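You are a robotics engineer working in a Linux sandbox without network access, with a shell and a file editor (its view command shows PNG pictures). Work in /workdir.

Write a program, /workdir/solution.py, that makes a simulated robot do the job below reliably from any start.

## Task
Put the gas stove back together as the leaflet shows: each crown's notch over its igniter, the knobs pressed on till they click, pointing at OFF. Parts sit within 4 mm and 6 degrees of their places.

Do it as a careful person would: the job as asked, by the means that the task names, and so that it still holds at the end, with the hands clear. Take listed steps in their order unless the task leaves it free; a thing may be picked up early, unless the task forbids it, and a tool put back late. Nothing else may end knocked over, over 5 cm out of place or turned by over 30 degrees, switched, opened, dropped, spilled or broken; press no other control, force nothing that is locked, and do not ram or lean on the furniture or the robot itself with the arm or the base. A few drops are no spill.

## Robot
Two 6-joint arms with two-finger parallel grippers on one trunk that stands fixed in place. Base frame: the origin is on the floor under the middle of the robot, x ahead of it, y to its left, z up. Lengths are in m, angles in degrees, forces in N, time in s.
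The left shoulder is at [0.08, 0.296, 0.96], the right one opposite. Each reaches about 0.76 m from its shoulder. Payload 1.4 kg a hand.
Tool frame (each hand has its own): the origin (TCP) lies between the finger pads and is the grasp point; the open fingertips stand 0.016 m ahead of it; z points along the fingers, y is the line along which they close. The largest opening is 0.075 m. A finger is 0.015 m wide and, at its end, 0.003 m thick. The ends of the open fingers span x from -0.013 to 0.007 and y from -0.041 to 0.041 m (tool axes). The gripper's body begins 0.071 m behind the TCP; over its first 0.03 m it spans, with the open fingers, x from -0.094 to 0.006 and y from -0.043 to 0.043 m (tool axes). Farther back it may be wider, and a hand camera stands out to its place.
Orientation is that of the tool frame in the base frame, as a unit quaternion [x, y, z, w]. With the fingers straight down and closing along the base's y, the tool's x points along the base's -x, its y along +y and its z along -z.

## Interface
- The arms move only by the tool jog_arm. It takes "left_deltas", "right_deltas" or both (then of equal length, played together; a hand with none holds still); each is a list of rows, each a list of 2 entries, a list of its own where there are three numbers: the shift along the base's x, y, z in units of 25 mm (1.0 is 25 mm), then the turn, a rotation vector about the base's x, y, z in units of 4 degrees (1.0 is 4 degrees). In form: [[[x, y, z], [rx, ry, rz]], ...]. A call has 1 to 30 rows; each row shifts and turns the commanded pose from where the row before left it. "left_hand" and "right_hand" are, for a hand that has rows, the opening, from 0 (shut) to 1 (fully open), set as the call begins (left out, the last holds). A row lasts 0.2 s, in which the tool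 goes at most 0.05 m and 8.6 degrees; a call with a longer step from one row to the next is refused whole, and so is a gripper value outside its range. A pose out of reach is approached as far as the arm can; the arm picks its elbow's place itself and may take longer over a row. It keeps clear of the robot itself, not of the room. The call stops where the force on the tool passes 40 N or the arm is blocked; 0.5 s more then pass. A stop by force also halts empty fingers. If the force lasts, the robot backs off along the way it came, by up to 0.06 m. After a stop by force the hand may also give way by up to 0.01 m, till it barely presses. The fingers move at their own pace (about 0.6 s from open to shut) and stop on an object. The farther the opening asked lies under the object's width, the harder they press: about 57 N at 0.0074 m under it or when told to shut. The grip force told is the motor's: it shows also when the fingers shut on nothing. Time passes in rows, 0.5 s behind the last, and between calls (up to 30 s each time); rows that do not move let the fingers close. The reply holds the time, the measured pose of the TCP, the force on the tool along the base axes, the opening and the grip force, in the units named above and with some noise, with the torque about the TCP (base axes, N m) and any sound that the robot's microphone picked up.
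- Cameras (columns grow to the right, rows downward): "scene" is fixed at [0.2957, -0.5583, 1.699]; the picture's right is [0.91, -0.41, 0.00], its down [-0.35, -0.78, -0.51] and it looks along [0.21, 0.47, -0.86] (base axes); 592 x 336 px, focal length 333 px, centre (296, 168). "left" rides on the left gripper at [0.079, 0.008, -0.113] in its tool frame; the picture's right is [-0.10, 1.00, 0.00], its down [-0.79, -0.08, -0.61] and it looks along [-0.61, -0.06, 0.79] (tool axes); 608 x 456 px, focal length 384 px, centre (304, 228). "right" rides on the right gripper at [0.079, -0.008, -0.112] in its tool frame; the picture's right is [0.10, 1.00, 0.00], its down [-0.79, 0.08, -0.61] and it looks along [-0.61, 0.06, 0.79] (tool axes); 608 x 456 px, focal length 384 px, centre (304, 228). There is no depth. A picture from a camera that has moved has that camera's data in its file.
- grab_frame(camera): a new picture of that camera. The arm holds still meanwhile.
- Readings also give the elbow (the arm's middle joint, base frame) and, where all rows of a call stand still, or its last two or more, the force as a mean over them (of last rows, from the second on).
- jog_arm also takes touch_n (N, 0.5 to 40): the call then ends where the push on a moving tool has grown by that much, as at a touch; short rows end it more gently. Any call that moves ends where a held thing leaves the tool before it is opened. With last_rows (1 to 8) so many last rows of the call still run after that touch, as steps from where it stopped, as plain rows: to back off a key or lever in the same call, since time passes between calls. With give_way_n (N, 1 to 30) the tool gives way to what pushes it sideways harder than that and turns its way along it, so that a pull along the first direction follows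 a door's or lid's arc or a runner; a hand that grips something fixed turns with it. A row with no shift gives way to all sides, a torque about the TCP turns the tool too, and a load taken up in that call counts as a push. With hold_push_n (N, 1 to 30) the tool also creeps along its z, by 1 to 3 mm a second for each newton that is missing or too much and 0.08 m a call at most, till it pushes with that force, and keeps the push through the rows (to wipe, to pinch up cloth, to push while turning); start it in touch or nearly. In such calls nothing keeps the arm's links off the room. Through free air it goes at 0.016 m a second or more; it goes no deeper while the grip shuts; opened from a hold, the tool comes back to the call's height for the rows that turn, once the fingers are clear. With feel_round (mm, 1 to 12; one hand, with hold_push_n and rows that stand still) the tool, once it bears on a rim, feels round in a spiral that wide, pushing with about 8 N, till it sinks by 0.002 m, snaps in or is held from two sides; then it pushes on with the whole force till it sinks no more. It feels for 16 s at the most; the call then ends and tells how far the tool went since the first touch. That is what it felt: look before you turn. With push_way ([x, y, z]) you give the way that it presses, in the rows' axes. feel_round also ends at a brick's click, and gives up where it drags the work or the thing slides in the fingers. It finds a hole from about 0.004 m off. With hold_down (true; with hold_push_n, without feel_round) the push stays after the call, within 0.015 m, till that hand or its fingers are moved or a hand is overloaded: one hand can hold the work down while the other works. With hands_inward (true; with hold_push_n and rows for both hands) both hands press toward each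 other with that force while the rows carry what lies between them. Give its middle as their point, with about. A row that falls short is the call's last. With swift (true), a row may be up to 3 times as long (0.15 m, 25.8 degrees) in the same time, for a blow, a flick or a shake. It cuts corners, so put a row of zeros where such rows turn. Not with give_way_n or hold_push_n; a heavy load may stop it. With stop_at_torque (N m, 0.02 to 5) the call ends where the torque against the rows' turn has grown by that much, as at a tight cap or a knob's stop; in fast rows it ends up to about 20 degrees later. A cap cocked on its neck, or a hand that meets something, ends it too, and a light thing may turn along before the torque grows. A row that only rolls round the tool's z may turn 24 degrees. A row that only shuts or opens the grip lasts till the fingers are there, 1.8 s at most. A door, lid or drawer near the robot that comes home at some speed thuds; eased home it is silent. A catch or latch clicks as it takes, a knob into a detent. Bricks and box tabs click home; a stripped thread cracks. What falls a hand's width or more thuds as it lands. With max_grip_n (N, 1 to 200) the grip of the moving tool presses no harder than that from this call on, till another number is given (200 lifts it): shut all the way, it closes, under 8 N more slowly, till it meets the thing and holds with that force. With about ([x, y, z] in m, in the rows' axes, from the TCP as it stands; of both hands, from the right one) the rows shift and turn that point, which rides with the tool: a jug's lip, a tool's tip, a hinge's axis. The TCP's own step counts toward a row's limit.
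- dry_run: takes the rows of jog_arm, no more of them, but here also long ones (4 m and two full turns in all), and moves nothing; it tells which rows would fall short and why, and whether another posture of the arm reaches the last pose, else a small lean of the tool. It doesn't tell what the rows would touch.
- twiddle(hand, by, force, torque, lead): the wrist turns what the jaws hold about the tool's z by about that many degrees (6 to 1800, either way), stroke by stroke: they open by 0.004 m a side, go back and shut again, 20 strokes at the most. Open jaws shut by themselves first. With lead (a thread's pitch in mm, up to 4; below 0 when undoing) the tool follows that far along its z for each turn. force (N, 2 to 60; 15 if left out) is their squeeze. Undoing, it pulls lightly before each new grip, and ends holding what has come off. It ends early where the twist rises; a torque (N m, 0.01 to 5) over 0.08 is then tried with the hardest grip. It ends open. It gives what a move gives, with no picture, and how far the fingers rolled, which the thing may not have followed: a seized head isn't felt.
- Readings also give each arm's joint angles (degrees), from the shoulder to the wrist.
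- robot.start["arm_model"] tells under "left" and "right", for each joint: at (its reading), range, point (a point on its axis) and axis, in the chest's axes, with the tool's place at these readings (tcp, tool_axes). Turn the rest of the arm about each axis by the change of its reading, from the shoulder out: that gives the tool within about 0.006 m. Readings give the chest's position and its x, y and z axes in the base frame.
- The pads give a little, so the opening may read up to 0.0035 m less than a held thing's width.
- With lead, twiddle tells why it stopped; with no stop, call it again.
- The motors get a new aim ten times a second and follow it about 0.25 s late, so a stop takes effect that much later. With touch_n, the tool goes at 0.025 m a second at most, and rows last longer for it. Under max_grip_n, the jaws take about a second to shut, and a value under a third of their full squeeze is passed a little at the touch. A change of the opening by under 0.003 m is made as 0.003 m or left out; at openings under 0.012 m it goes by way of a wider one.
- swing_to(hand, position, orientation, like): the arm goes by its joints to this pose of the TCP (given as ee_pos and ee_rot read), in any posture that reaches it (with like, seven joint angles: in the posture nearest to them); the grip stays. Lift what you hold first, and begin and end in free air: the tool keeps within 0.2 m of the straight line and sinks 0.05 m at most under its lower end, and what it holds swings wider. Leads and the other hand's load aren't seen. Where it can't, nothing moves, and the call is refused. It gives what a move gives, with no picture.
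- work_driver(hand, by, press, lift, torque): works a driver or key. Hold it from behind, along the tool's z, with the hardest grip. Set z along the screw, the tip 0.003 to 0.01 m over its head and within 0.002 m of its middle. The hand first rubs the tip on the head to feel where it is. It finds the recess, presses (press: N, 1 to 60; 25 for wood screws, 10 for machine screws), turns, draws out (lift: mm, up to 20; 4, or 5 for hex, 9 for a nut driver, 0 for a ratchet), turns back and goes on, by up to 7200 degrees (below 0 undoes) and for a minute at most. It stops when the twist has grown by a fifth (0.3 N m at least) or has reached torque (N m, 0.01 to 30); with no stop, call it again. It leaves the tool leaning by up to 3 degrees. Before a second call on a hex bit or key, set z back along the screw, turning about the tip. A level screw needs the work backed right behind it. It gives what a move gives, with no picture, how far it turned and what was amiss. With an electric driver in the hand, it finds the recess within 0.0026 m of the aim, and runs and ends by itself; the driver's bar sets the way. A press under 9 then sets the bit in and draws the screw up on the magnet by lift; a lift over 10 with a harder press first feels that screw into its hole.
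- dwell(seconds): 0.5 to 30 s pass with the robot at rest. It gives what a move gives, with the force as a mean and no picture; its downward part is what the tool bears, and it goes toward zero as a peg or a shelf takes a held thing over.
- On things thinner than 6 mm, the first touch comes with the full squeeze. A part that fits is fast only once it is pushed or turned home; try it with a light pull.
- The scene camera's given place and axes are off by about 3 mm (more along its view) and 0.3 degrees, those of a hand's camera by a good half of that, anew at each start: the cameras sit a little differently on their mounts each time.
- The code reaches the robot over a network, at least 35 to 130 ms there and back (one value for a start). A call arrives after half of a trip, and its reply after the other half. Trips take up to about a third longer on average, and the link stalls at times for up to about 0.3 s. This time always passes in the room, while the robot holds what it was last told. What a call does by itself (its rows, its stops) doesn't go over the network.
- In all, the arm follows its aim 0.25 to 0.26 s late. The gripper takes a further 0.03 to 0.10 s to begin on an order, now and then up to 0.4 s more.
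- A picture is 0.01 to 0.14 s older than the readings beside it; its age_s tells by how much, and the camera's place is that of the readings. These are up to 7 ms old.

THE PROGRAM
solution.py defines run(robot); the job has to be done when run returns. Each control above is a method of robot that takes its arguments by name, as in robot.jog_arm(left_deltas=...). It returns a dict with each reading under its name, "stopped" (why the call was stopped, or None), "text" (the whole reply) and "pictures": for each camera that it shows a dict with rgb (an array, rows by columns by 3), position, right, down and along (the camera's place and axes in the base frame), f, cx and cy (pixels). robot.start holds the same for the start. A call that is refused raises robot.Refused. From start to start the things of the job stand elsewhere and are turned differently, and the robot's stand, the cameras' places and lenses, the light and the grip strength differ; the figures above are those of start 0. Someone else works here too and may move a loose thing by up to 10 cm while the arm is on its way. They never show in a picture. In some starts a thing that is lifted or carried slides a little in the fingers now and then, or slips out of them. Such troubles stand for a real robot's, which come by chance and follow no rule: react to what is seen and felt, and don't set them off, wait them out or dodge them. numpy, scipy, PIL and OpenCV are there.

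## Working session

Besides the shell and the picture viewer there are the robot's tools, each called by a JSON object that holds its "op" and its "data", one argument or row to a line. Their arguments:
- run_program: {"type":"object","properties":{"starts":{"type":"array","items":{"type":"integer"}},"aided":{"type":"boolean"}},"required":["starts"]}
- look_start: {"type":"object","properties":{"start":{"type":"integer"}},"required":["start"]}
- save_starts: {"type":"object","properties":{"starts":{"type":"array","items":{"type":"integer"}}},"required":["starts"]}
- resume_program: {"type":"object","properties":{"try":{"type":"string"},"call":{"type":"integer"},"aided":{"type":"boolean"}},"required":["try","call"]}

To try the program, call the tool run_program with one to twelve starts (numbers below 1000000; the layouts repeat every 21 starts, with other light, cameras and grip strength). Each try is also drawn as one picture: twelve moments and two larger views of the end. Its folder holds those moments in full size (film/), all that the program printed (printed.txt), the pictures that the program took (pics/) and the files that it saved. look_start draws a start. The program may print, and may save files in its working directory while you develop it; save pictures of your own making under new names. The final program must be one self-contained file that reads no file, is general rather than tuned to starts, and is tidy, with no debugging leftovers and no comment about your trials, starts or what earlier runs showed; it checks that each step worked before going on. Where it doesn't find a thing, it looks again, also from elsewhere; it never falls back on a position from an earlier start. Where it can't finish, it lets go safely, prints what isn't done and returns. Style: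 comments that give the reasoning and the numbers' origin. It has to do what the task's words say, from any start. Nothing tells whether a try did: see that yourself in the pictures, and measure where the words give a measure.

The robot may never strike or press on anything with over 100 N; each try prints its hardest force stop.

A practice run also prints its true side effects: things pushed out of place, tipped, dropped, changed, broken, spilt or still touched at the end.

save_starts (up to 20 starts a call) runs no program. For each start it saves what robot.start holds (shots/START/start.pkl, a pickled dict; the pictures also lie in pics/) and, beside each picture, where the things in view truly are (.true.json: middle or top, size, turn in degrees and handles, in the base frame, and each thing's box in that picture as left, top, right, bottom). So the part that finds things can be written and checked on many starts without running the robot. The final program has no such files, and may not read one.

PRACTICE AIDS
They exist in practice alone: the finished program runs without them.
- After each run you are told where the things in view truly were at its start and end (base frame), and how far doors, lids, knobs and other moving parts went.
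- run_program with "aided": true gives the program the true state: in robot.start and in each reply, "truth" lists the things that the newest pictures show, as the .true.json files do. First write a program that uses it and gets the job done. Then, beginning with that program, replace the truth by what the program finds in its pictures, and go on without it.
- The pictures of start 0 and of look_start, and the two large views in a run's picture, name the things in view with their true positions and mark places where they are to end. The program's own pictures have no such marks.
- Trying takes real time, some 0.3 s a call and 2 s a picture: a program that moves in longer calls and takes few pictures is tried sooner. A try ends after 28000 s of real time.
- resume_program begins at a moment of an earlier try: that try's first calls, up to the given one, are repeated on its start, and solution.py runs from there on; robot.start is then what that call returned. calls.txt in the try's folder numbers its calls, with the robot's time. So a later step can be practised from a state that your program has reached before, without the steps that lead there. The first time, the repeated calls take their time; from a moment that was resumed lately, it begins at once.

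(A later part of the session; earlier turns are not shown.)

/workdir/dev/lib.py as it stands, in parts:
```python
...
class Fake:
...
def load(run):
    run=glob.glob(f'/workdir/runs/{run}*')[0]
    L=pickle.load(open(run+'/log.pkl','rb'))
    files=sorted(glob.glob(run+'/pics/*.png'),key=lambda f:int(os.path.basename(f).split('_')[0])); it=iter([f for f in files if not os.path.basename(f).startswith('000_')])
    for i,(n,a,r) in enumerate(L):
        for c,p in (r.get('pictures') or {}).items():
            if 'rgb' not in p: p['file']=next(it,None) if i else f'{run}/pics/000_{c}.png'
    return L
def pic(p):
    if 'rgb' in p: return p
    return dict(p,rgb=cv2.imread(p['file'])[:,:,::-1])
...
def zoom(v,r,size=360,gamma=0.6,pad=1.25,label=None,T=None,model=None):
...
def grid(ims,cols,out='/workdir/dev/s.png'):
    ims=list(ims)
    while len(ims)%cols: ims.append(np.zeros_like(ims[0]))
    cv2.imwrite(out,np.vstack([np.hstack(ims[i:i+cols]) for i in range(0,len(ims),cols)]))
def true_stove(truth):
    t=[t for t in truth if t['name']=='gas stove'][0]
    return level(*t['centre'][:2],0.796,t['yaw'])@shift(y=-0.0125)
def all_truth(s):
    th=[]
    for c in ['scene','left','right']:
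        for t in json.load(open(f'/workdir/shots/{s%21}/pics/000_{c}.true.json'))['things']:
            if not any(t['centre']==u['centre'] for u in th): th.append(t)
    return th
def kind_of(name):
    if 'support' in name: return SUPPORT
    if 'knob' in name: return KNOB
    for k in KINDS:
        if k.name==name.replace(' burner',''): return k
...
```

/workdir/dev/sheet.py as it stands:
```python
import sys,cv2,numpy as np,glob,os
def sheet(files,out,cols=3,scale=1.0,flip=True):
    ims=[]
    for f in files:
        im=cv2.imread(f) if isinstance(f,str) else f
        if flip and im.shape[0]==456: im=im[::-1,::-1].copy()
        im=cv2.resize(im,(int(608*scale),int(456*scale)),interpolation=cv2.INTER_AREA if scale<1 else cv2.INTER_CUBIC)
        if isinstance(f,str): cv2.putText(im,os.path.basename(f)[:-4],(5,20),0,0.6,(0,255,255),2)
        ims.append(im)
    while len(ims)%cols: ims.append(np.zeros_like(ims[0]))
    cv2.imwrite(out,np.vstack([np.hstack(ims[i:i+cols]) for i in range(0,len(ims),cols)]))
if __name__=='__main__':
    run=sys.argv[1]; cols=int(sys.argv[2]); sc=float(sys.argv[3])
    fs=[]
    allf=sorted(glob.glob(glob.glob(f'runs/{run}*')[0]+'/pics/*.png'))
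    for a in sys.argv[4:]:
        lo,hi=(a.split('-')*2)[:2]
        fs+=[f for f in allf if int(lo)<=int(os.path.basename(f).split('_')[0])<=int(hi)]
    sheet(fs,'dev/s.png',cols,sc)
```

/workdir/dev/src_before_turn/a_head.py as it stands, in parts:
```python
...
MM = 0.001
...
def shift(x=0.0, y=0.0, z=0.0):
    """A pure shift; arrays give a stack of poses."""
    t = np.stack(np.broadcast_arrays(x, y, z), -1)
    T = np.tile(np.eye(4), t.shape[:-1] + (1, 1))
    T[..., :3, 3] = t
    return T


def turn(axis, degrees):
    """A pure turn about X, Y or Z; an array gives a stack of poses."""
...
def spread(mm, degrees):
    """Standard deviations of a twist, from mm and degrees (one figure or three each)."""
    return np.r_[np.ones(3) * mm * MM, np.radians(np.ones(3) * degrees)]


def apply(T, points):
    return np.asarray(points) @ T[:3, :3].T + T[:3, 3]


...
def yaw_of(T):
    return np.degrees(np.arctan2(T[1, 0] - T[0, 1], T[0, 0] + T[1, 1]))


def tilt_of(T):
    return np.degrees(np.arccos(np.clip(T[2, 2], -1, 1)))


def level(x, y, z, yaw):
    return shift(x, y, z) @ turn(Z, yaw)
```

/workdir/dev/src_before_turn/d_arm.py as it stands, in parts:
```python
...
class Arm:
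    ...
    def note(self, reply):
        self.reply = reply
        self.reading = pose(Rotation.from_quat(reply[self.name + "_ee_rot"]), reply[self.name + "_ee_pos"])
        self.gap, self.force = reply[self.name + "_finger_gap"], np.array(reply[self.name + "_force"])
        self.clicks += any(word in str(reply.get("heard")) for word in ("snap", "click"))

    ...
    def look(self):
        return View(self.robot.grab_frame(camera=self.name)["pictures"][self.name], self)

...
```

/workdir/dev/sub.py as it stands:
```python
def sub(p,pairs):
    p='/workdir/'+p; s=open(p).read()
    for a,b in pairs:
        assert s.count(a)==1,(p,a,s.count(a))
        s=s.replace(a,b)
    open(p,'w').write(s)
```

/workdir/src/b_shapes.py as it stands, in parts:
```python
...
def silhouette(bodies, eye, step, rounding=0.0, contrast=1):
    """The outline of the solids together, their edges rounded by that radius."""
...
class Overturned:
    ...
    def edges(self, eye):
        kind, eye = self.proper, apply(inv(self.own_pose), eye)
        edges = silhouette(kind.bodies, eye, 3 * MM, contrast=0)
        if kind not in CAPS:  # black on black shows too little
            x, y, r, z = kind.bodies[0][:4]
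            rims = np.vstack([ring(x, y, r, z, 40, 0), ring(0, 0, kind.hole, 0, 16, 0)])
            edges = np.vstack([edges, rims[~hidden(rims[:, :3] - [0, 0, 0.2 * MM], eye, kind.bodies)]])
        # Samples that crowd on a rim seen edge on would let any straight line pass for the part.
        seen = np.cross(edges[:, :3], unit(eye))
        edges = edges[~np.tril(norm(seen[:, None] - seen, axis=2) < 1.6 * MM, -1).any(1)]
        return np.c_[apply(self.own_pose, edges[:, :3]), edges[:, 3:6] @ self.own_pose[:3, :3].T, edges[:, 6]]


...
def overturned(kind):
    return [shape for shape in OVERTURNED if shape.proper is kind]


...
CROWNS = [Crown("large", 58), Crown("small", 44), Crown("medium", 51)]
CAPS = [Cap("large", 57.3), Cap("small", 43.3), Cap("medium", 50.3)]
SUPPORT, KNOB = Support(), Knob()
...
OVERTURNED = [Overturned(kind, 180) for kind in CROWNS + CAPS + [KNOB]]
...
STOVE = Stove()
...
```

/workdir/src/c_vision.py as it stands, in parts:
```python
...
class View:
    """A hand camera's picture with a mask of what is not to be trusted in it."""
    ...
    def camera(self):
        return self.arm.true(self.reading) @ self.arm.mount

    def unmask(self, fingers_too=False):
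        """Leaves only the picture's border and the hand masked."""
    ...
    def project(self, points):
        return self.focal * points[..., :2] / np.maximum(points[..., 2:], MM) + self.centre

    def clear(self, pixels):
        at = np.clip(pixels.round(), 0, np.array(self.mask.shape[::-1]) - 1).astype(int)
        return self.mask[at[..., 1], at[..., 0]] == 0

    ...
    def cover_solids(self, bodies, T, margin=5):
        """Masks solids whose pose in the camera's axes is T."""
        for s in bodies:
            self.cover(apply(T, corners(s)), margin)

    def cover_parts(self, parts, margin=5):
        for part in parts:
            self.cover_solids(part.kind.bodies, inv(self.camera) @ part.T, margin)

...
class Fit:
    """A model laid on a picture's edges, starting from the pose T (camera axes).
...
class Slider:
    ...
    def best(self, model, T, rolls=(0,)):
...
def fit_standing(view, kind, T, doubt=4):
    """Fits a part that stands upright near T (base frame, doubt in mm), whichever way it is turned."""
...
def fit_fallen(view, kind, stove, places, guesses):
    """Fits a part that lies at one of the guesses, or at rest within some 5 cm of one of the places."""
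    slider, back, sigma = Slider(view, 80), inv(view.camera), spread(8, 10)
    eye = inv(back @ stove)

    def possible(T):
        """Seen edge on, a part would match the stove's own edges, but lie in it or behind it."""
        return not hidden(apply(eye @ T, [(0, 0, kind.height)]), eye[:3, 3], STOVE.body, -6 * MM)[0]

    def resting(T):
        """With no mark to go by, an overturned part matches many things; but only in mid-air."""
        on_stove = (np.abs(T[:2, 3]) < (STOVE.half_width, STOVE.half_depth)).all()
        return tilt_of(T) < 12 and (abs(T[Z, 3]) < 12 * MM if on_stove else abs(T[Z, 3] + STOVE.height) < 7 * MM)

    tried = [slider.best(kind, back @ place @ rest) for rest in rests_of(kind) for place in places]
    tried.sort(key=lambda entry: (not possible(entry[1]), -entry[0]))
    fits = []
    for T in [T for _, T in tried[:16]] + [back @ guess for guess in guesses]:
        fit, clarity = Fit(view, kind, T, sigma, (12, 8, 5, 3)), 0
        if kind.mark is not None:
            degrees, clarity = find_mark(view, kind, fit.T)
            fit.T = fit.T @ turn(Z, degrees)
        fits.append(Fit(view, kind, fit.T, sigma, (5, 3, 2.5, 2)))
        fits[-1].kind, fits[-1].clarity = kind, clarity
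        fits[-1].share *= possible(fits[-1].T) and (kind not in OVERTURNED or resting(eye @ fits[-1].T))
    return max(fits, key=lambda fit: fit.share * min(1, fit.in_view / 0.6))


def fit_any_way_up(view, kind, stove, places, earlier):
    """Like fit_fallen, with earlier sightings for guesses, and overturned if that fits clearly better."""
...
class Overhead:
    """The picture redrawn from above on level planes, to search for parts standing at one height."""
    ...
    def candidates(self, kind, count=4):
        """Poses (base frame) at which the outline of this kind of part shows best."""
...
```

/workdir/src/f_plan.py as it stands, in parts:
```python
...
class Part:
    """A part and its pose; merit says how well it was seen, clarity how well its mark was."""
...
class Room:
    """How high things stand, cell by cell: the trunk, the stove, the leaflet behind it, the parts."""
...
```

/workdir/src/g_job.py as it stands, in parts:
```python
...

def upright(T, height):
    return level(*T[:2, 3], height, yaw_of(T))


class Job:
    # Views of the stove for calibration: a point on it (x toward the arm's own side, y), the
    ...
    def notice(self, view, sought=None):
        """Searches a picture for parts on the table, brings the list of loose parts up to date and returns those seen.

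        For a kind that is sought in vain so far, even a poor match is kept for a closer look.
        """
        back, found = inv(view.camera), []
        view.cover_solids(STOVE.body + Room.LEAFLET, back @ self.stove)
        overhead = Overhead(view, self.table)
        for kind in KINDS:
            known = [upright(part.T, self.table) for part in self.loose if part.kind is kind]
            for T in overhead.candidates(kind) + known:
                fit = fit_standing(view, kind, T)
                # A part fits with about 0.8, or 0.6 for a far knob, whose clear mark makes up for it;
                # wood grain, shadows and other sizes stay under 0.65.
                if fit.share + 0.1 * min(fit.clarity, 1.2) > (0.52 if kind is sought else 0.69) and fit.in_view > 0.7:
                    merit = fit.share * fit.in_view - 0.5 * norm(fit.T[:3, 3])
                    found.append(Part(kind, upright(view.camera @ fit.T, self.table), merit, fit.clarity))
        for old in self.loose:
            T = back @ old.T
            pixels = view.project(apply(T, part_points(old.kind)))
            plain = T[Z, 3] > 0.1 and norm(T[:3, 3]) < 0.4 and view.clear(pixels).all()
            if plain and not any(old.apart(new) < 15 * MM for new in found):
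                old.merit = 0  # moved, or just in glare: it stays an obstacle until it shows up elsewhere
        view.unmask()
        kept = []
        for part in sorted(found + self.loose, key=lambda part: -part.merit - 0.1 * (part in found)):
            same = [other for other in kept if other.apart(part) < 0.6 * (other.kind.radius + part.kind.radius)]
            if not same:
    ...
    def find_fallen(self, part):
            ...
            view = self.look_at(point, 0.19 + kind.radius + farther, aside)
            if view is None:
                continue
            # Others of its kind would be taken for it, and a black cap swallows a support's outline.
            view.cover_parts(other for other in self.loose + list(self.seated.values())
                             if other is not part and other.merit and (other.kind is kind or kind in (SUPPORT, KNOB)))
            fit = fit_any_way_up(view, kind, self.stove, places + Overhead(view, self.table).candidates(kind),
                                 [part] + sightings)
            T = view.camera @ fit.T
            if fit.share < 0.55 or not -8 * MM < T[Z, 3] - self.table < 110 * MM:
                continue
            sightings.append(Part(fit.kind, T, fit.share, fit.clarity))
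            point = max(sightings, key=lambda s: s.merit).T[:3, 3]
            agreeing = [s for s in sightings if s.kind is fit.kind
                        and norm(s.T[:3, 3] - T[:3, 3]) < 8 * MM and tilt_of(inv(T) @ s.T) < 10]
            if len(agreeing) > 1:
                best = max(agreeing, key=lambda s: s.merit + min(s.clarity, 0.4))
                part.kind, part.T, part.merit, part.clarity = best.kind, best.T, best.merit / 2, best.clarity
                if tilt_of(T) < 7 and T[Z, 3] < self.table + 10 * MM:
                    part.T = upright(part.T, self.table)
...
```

```bash
cd /workdir; cat > dev/d5.py <<'EOF'
exec(open('/workdir/dev/lib.py').read())
run=sys.argv[1]; lo,hi=int(sys.argv[2]),int(sys.argv[3])
L=load(run); st=dict(L[0][2]); st['pictures']={c:pic(p) for c,p in st['pictures'].items()}; rb=Fake(st); arms={h:Arm(rb,h) for h in('left','right')}
N=pickle.load(open(glob.glob(f'/workdir/runs/{run}*')[0]+'/notes.pkl','rb')); c=[n for n in N if n[0]=='cal'][-1]; S=c[1]; table=S[2,3]-STOVE.height
for h,(e,m) in c[2].items(): arms[h].errors=e; arms[h].mount=m
s=int(run.split('start')[1]); W=S@inv(true_stove(all_truth(s)))
for i,(n,a,r) in enumerate(L):
    if 'left_ee_pos' in r:
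        for A in arms.values(): A.note(r)
    if n!='grab_frame' or not lo<=i<=hi: continue
    h=a['camera']; v=View(pic(r['pictures'][h]),arms[h]); v.cover_solids(STOVE.body+Room.LEAFLET,inv(v.camera)@S)
    for t in r.get('truth') or []:
        k=kind_of(t['name'])
        if not k or t['tilt']<60 or k is SUPPORT: continue
        p=apply(W,[t['centre']])[0]
        if not v.clear(v.project(apply(inv(v.camera),[p])))[0] or norm(p-v.camera[:3,3])<.3: continue
        C=Overhead(v,table).candidates(k); near=[(j,T) for j,T in enumerate(C) if norm(T[:2,3]-p[:2])<.025]
        line_='%d %s t%d dist %.2f cands %d'%(i,k.name,t['tilt'],norm(p-v.camera[:3,3]),len(C))
        for j,T in near: line_+=' | #%d standing %.2f'%(j,fit_standing(v,k,T).share)
        if C:
            f=fit_any_way_up(v,k,S,C,[]); line_+=' || any %.2f d%.0f %s'%(f.share,norm((v.camera@f.T)[:2,3]-p[:2])*1000,'over' if f.kind is not k else 'up')
        print(line_,flush=True)
EOF
export OMP_NUM_THREADS=1; (timeout 280 python3 dev/d5.py 024_start10 200 1500 > /tmp/a.txt 2>&1 & timeout 280 python3 dev/d5.py 025_start2 900 1130 > /tmp/b.txt 2>&1; wait); head -40 /tmp/a.txt; echo; head -30 /tmp/b.txt
```

```text
239 medium crown t180 dist 0.45 cands 4 | #1 standing 0.39 || any 0.70 d216 up
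241 medium crown t180 dist 0.42 cands 4 | #3 standing 0.54 || any 0.95 d1 over
243 medium crown t180 dist 0.37 cands 4 | #0 standing 0.56 || any 0.91 d2 over
245 medium crown t180 dist 0.32 cands 4 | #0 standing 0.47 || any 0.88 d1 over
267 medium crown t180 dist 0.32 cands 4 | #0 standing 0.50 || any 0.93 d1 over
275 medium crown t180 dist 0.31 cands 4 | #0 standing 0.32 || any 0.90 d1 over
277 medium crown t180 dist 0.31 cands 4 | #0 standing 0.53 || any 0.86 d0 over
281 medium crown t180 dist 0.43 cands 4 | #2 standing 0.29 || any 0.90 d2 over
283 medium crown t180 dist 0.47 cands 4 || any 0.89 d2 over
285 medium crown t180 dist 0.35 cands 4 | #1 standing 0.34 || any 0.88 d2 over
308 medium crown t180 dist 0.33 cands 4 | #0 standing 0.57 || any 0.93 d1 over
316 medium crown t180 dist 0.32 cands 4 | #0 standing 0.50 || any 0.85 d1 over
318 medium crown t180 dist 0.31 cands 4 | #0 standing 0.49 || any 0.85 d0 up
322 medium crown t180 dist 0.42 cands 4 | #0 standing 0.53 || any 0.95 d1 over
324 medium crown t180 dist 0.31 cands 4 | #0 standing 0.49 || any 0.81 d3 up
326 medium crown t180 dist 0.33 cands 4 | #0 standing 0.46 || any 0.92 d1 over
348 medium crown t180 dist 0.32 cands 4 | #0 standing 0.45 || any 0.90 d1 over
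356 medium crown t180 dist 0.31 cands 4 | #0 standing 0.29 || any 0.93 d0 over
358 medium crown t180 dist 0.31 cands 4 | #0 standing 0.44 || any 0.93 d0 over
381 medium crown t180 dist 0.30 cands 4 | #1 standing 0.26 || any 0.63 d72 up
383 medium crown t180 dist 0.30 cands 4 | #2 standing 0.26 || any 0.93 d2 over
1003 medium crown t180 dist 0.42 cands 4 | #2 standing 0.39 || any 0.89 d5 over
1005 medium crown t180 dist 0.37 cands 4 | #1 standing 0.50 || any 0.88 d2 over
1007 medium crown t180 dist 0.31 cands 3 | #1 standing 0.48 || any 0.80 d1 over
1142 knob t94 dist 0.37 cands 4 | #3 standing 0.20 || any 0.85 d260 up
1144 knob t94 dist 0.41 cands 2 || any 0.81 d259 up
1155 knob t94 dist 0.40 cands 0
1160 knob t94 dist 0.41 cands 1 || any 0.48 d322 up
1235 knob t126 dist 0.30 cands 4 | #0 standing 0.36 || any 0.69 d295 over
1237 knob t94 dist 0.31 cands 4 | #2 standing 0.17 || any 0.50 d300 up
1237 knob t126 dist 0.33 cands 4 | #0 standing 0.38 || any 0.50 d288 up
1245 knob t94 dist 0.34 cands 2 | #1 standing 0.22 || any 0.82 d7 over
1245 knob t126 dist 0.36 cands 2 | #0 standing 0.23 || any 0.82 d51 over
1253 knob t126 dist 0.30 cands 4 | #0 standing 0.43 || any 0.91 d7 over
1255 knob t94 dist 0.31 cands 4 | #2 standing 0.20 || any 0.49 d306 up
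1255 knob t126 dist 0.33 cands 4 | #0 standing 0.31 || any 0.49 d293 up
1263 medium crown t180 dist 0.68 cands 1 || any 0.57 d227 up
1275 knob t94 dist 0.32 cands 4 | #1 standing 0.17 || any 0.53 d10 up
1275 knob t126 dist 0.35 cands 4 | #0 standing 0.26 || any 0.53 d53 up
1277 knob t94 dist 0.37 cands 4 | #0 standing 0.40 || any 0.55 d7 up

917 knob t126 dist 0.30 cands 4 | #0 standing 0.42 || any 0.77 d4 over
922 large cap t180 dist 0.60 cands 1 || any 0.00 d494 up
922 knob t126 dist 0.74 cands 1 || any 0.85 d610 up
931 large cap t180 dist 0.60 cands 0
931 knob t126 dist 0.74 cands 0
938 knob t126 dist 0.74 cands 0
1044 knob t126 dist 0.36 cands 1 | #0 standing 0.42 || any 0.75 d7 over
1054 knob t126 dist 0.30 cands 4 | #0 standing 0.36 || any 0.50 d4 up
1058 knob t126 dist 0.36 cands 2 | #0 standing 0.30 || any 0.51 d2 up
1060 knob t126 dist 0.33 cands 4 | #0 standing 0.36 || any 0.52 d3 up
1084 knob t126 dist 0.36 cands 3 | #0 standing 0.43 || any 0.78 d7 over
1094 knob t126 dist 0.30 cands 4 | #0 standing 0.37 || any 0.49 d2 up
1098 knob t126 dist 0.35 cands 4 | #0 standing 0.40 || any 0.69 d4 over
1100 knob t126 dist 0.38 cands 4 | #0 standing 0.40 || any 0.66 d16 up
1102 knob t126 dist 0.31 cands 2 | #0 standing 0.41 || any 0.70 d484 up
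1125 knob t126 dist 0.36 cands 4 | #0 standing 0.41 || any 0.70 d5 over
```

```bash
cd /workdir; cat > /tmp/e4.py <<'EOF'
exec(open('/workdir/dev/sub.py').read())
s=open('/workdir/src/c_vision.py').read()
a=s.index('    def resting(T):'); b=s.index('    tried = [slider.best(kind, back @ place @ rest)')
s=s[:a]+'''    def resting(T):
        """Whether it lies on the table or the stove; an overturned part's outline matches much else in mid-air."""
        on_stove = (np.abs(T[:2, 3]) < np.array([STOVE.half_width, STOVE.half_depth]) - 10 * MM).all()
        above = T[Z, 3] + (STOVE.well_depth if on_stove else STOVE.height)
        if kind in OVERTURNED:
            return tilt_of(T) < 12 and -8 * MM < above < (17 * MM if on_stove else 7 * MM)
        return above > -8 * MM and T[Z, 3] < 55 * MM

'''+s[b:]
open('/workdir/src/c_vision.py','w').write(s)
sub('src/c_vision.py',[
('''possible(fits[-1].T) and (kind not in OVERTURNED or resting(eye @ fits[-1].T))''','''possible(fits[-1].T) and resting(eye @ fits[-1].T)'''),
])
sub('src/g_job.py',[
('''            T = view.camera @ fit.T
            if fit.share < 0.55 or not -8 * MM < T[Z, 3] - self.table < 110 * MM:
                continue
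''','''            if fit.share < 0.55:
                continue
            T = view.camera @ fit.T
'''),
('''        For a kind that is sought in vain so far, even a poor match is kept for a closer look.
''','''        For a kind that is sought in vain so far, even a poor or an overturned match is kept for a closer look.
'''),
('''        for old in self.loose:
            T = back @ old.T
''','''        for shape in overturned(sought):
            fits = [fit_fallen(view, shape, self.stove, [T], []) for T in overhead.candidates(sought)]
            found += [Part(sought, upright(view.camera @ fit.T, self.table), 0.01, 0)
                      for fit in fits if fit.share > 0.65 and fit.in_view > 0.7]
        for old in self.loose:
            T = back @ old.T
'''),
])
sub('src/b_shapes.py',[('''        edges = silhouette(kind.bodies, eye, 3 * MM, contrast=0)
        if kind not in CAPS''','''        edges = silhouette(kind.bodies, eye, 3 * MM, ROUND[0] if kind not in CROWNS else 0, contrast=0)
        if kind not in CAPS''')])
EOF
python3 /tmp/e4.py; cat > dev/d6.py <<'EOF'
exec(open('/workdir/dev/lib.py').read())
ROUND=[0]; run=sys.argv[1]; lo,hi=int(sys.argv[2]),int(sys.argv[3])
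L=load(run); st=dict(L[0][2]); st['pictures']={c:pic(p) for c,p in st['pictures'].items()}; rb=Fake(st); arms={h:Arm(rb,h) for h in('left','right')}
N=pickle.load(open(glob.glob(f'/workdir/runs/{run}*')[0]+'/notes.pkl','rb')); c=[n for n in N if n[0]=='cal'][-1]; S=c[1]; table=S[2,3]-STOVE.height
for h,(e,m) in c[2].items(): arms[h].errors=e; arms[h].mount=m
s=int(run.split('start')[1]); W=S@inv(true_stove(all_truth(s))); R=[]; ims=[]
for i,(n,a,r) in enumerate(L):
    if 'left_ee_pos' in r:
        for A in arms.values(): A.note(r)
    if n!='grab_frame' or not lo<=i<=hi: continue
    h=a['camera']; v=View(pic(r['pictures'][h]),arms[h])
    for t in r.get('truth') or []:
        k=kind_of(t['name'])
        if k is not KNOB or t['tilt']<60: continue
        p=apply(W,[t['centre']])[0]
        if not v.clear(v.project(apply(inv(v.camera),[p])))[0] or norm(p-v.camera[:3,3])>.4: continue
        m=OVERTURNED[-2 if t['tilt']<110 else -1]; row=[]
        for ROUND[0] in (0,.0008,.0016):
            f=fit_fallen(v,m,S,[level(*p[:2],table,0)],[]); row.append(f.share)
            if ROUND[0]==.0008: ims.append(zoom(v,None,200,T=f.T,model=m,label='%d %.2f'%(i,f.share)))
        R.append(row); print(i,t['tilt'],'%.2f'%norm(p-v.camera[:3,3]),np.round(row,2),flush=True)
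print('mean',np.mean(R,0).round(3)); grid(ims[:24],8,f'/tmp/d6_{run}.png')
EOF
export OMP_NUM_THREADS=1; (timeout 280 python3 dev/d6.py 024_start10 1120 1300 > /tmp/a.txt 2>&1 & timeout 280 python3 dev/d6.py 025_start2 900 1103 > /tmp/b.txt 2>&1; wait); cat /tmp/a.txt /tmp/b.txt; python3 -c "
import cv2,numpy as np
cv2.imwrite('/workdir/dev/s.png',np.vstack([cv2.imread('/tmp/d6_024_start10.png'),cv2.imread('/tmp/d6_025_start2.png')]))"
```

```text
1142 94 0.37 [0.68 1.   0.94]
1229 94 0.22 [0.55 0.58 0.52]
1229 126 0.25 [0.83 0.85 0.76]
1233 94 0.24 [0.97 0.96 0.96]
1235 94 0.28 [0.4  0.48 0.77]
1235 126 0.30 [0.83 0.83 0.83]
1237 94 0.31 [0.93 0.89 0.84]
1237 126 0.33 [0.77 0.81 0.78]
1239 94 0.24 [0.55 0.51 0.45]
1239 126 0.26 [0.83 0.85 0.82]
1243 94 0.26 [0.86 0.88 0.91]
1243 126 0.28 [0.62 0.72 0.54]
1245 94 0.34 [0.76 0.79 0.79]
1245 126 0.36 [0.78 0.82 0.83]
1247 94 0.22 [0.59 0.55 0.58]
1247 126 0.25 [0.82 0.83 0.78]
1251 94 0.24 [0.59 0.93 0.92]
1253 94 0.28 [0.37 0.   0.62]
1253 126 0.30 [0.84 0.83 0.86]
1255 94 0.31 [0.89 0.89 0.6 ]
1255 126 0.33 [0.81 0.83 0.83]
1267 126 0.19 [0.95 1.   0.89]
1269 126 0.20 [0.79 0.77 0.71]
1271 126 0.27 [0.65 0.88 0.77]
1273 126 0.27 [0.86 0.87 0.84]
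1275 94 0.32 [0.82 0.81 0.78]
1275 126 0.35 [0.8  0.81 0.84]
1277 94 0.37 [0.   0.54 0.46]
1281 126 0.36 [0.5  0.53 0.82]
1296 94 0.29 [0.26 0.45 0.34]
1296 126 0.30 [0.98 0.95 0.55]
1298 94 0.29 [0.94 0.93 0.93]
1298 126 0.29 [0.43 0.53 0.52]
1300 94 0.25 [0.96 0.94 0.91]
1300 126 0.28 [0.87 0.89 0.87]
mean [0.716 0.763 0.748]
909 126 0.22 [0.8  0.83 0.84]
911 126 0.22 [0.51 0.64 0.82]
913 126 0.22 [0.62 0.84 0.65]
915 126 0.29 [0.79 0.79 0.84]
917 126 0.30 [0.82 0.9  0.83]
1038 126 0.27 [0.74 0.81 0.82]
1040 126 0.26 [0.77 0.47 0.54]
1042 126 0.27 [0.63 0.63 0.69]
1044 126 0.36 [0.75 0.88 0.86]
1046 126 0.22 [0.7  0.74 0.7 ]
1048 126 0.22 [0.77 0.86 0.84]
1050 126 0.22 [0.57 0.67 0.71]
1052 126 0.29 [0.79 0.83 0.84]
1054 126 0.30 [0.51 0.74 0.87]
1058 126 0.36 [0.82 0.89 0.9 ]
1060 126 0.33 [0.52 0.59 0.74]
1078 126 0.27 [0.47 0.52 0.52]
1080 126 0.26 [0.47 0.44 0.49]
1082 126 0.27 [0.71 0.71 0.69]
1084 126 0.36 [0.8  0.82 0.9 ]
1086 126 0.22 [0.75 0.83 0.81]
1088 126 0.22 [0.8  0.88 0.81]
1090 126 0.23 [0.82 0.65 0.68]
1092 126 0.29 [0.72 0.78 0.89]
1094 126 0.30 [0.77 0.71 0.67]
1098 126 0.35 [0.81 0.82 0.91]
1100 126 0.38 [0.69 0.8  0.78]
1102 126 0.31 [1. 1. 1.]
mean [0.711 0.752 0.773]
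```

View /workdir/dev/s.png

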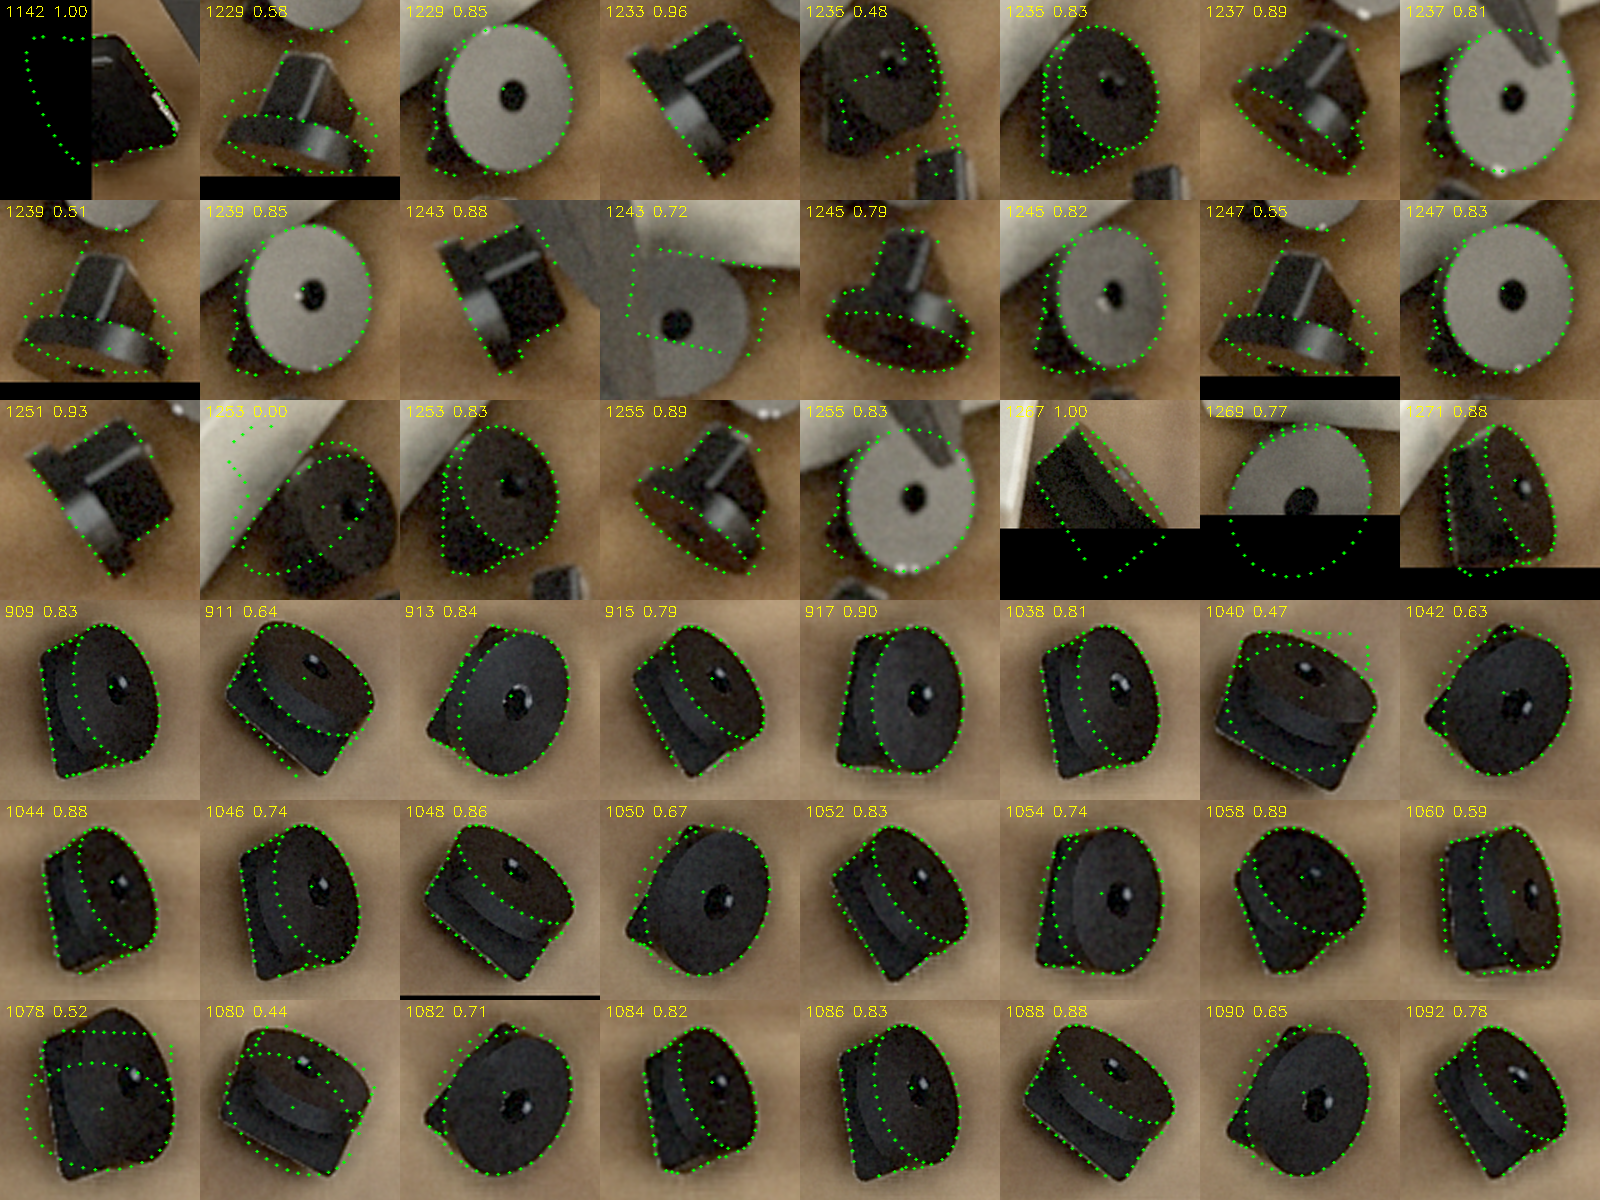

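```bash
cd /workdir; cat > /tmp/e5.py <<'EOF'
exec(open('/workdir/dev/sub.py').read())
sub('src/b_shapes.py',[('''ROUND[0] if kind not in CROWNS else 0''','''0 if kind in CROWNS else 1.2 * MM''')])
sub('src/c_vision.py',[
('''        fit, clarity = Fit(view, kind, T, sigma, (12, 8, 5, 3)), 0
''','''        fit, clarity = Fit(view, kind, T, sigma, (12, 8, 5, 3)), 0
        if kind in OVERTURNED:  # it lies level, which settles what its outline leaves open
            T = view.camera @ fit.T
            fit = Fit(view, kind, back @ upright(T, T[Z, 3]), spread(8, (2, 2, 15)), (10, 8, 5, 3))
'''),
])
sub('src/g_job.py',[('''def upright(T, height):
    return level(*T[:2, 3], height, yaw_of(T))


''','')])
sub('src/a_head.py',[('''    return shift(x, y, z) @ turn(Z, yaw)
''','''    return shift(x, y, z) @ turn(Z, yaw)


def upright(T, height):
    return level(*T[:2, 3], height, yaw_of(T))
''')])
sub('dev/d6.py',[('(0,.0008,.0016)','(.0008,)')])
EOF
python3 /tmp/e5.py; export OMP_NUM_THREADS=1; (timeout 280 python3 dev/d6.py 024_start10 1120 1300 > /tmp/a.txt 2>&1 & timeout 280 python3 dev/d6.py 025_start2 900 1103 > /tmp/b.txt 2>&1; wait); cat /tmp/a.txt | tr '\n' ';'; echo; cat /tmp/b.txt | tr '\n' ';'; cat dev/c6.py
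```

```text
1142 94 0.37 [0.9];1229 94 0.22 [0.5];1229 126 0.25 [0.81];1233 94 0.24 [0.41];1235 94 0.28 [0.76];1235 126 0.30 [0.82];1237 94 0.31 [0.56];1237 126 0.33 [0.77];1239 94 0.24 [0.5];1239 126 0.26 [0.85];1243 94 0.26 [0.96];1243 126 0.28 [0.71];1245 94 0.34 [0.48];1245 126 0.36 [0.8];1247 94 0.22 [0.55];1247 126 0.25 [0.85];1251 94 0.24 [0.49];1253 94 0.28 [0.7];1253 126 0.30 [0.83];1255 94 0.31 [0.62];1255 126 0.33 [0.84];1267 126 0.19 [0.95];1269 126 0.20 [0.86];1271 126 0.27 [0.88];1273 126 0.27 [0.89];1275 94 0.32 [0.8];1275 126 0.35 [0.83];1277 94 0.37 [0.33];1281 126 0.36 [0.79];1296 94 0.29 [0.59];1296 126 0.30 [0.57];1298 94 0.29 [0.93];1298 126 0.29 [0.5];1300 94 0.25 [0.94];1300 126 0.28 [0.91];mean [0.728];
909 126 0.22 [0.88];911 126 0.22 [0.81];913 126 0.22 [0.86];915 126 0.29 [0.84];917 126 0.30 [0.88];1038 126 0.27 [0.82];1040 126 0.26 [0.91];1042 126 0.27 [0.9];1044 126 0.36 [0.88];1046 126 0.22 [0.82];1048 126 0.22 [0.86];1050 126 0.22 [0.84];1052 126 0.29 [0.76];1054 126 0.30 [0.91];1058 126 0.36 [0.86];1060 126 0.33 [0.81];1078 126 0.27 [0.84];1080 126 0.26 [0.88];1082 126 0.27 [0.86];1084 126 0.36 [0.86];1086 126 0.22 [0.88];1088 126 0.22 [0.88];1090 126 0.23 [0.84];1092 126 0.29 [0.86];1094 126 0.30 [0.91];1098 126 0.35 [0.93];1100 126 0.38 [0.82];1102 126 0.31 [1.];mean [0.866];exec(open('/workdir/dev/lib.py').read())
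for run in sys.argv[1:]:
    L=load(run); st=dict(L[0][2]); st['pictures']={c:pic(p) for c,p in st['pictures'].items()}
    tr=open(glob.glob(f'/workdir/runs/{run}*')[0]+'/trace.txt').read().split('\n'); s=''
    for k,l in enumerate(tr):
        if '== mount' in l: kind=l.split()[-2]
        if '] picked' in l:
            i=int(l[1:l.index(']')]); z=0; top=0
            while L[i+1][0]=='jog_arm':
                i+=1; a=L[i][1]; rows=np.array(a.get('left_deltas') or a['right_deltas'])
                c=z+np.cumsum(rows[:,0,2])*25; z=c[-1]; top=max(top,c.max())
            s+='%s%d '%(kind[:2],top+27)
    print(run,s)
```

```bash
cd /workdir; cp /tmp/d6_024_start10.png dev/s.png; cat > /tmp/p.py <<'EOF'
s=open('/workdir/dev/d6.py').read()
s=s.replace("if k is not KNOB or t['tilt']<60: continue","if k is not KNOB or not 60<t['tilt']<110: continue\n        v.unmask(); v.cover_parts(Part(OVERTURNED[-1],shift(*apply(W,[u['centre']])[0][:2],table)) for u in r['truth'] if kind_of(u['name']) is KNOB and u['tilt']>110)")
s=s.replace("row.append(f.share)","row+=[f.share,*((v.camera@f.T)[:3,3]-[*p[:2],table])*1000,tilt_of(v.camera@f.T),yaw_of(v.camera@f.T)]")
open('/workdir/dev/d7.py','w').write(s)
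EOF
python3 /tmp/p.py; OMP_NUM_THREADS=1 timeout 280 python3 dev/d7.py 024_start10 1120 1300; cp /tmp/d6_024_start10.png dev/s.png
```

```text
1142 94 0.37 [  0.9  -10.18   7.8    2.14   3.3  135.5 ]
1229 94 0.22 [  0.61  -0.51   2.36   1.36   0.87 137.82]
1233 94 0.24 [ 0.5  15.15  5.49 -2.67  2.33 31.43]
1235 94 0.28 [  0.78  -3.95   4.36  -5.81   2.67 130.3 ]
1237 94 0.31 [  0.95  -3.62   6.77  -2.07   3.   133.19]
1239 94 0.24 [  0.8   -5.4    6.82   2.09   3.21 133.38]
1243 94 0.26 [  0.96  -1.53  10.19  -7.4    0.81 134.47]
1245 94 0.34 [  0.8   -4.54   6.33  -0.33   3.1  132.85]
1247 94 0.22 [   0.59  -11.22   -0.71    1.3     5.74 -114.45]
1251 94 0.24 [  0.96  -0.36   9.08  -7.52   2.96 132.25]
1253 94 0.28 [  0.71  -4.89   3.94  -3.09   2.31 131.11]
1255 94 0.31 [  0.9   -3.77   6.32  -2.28   2.85 132.96]
1275 94 0.32 [  0.83  -3.42   6.27  -3.18   2.32 133.18]
1277 94 0.37 [  0.82  -5.4    8.32  -6.     0.1  133.04]
1296 94 0.29 [  0.86  -5.79  11.97   2.78   1.25 128.94]
1298 94 0.29 [  0.93  -4.35  10.17   2.6    2.09 131.9 ]
1300 94 0.25 [  0.93  -1.79  11.36  -2.37   0.95 134.3 ]
mean [  0.813  -3.269   6.874  -1.79    2.345 112.482]
```

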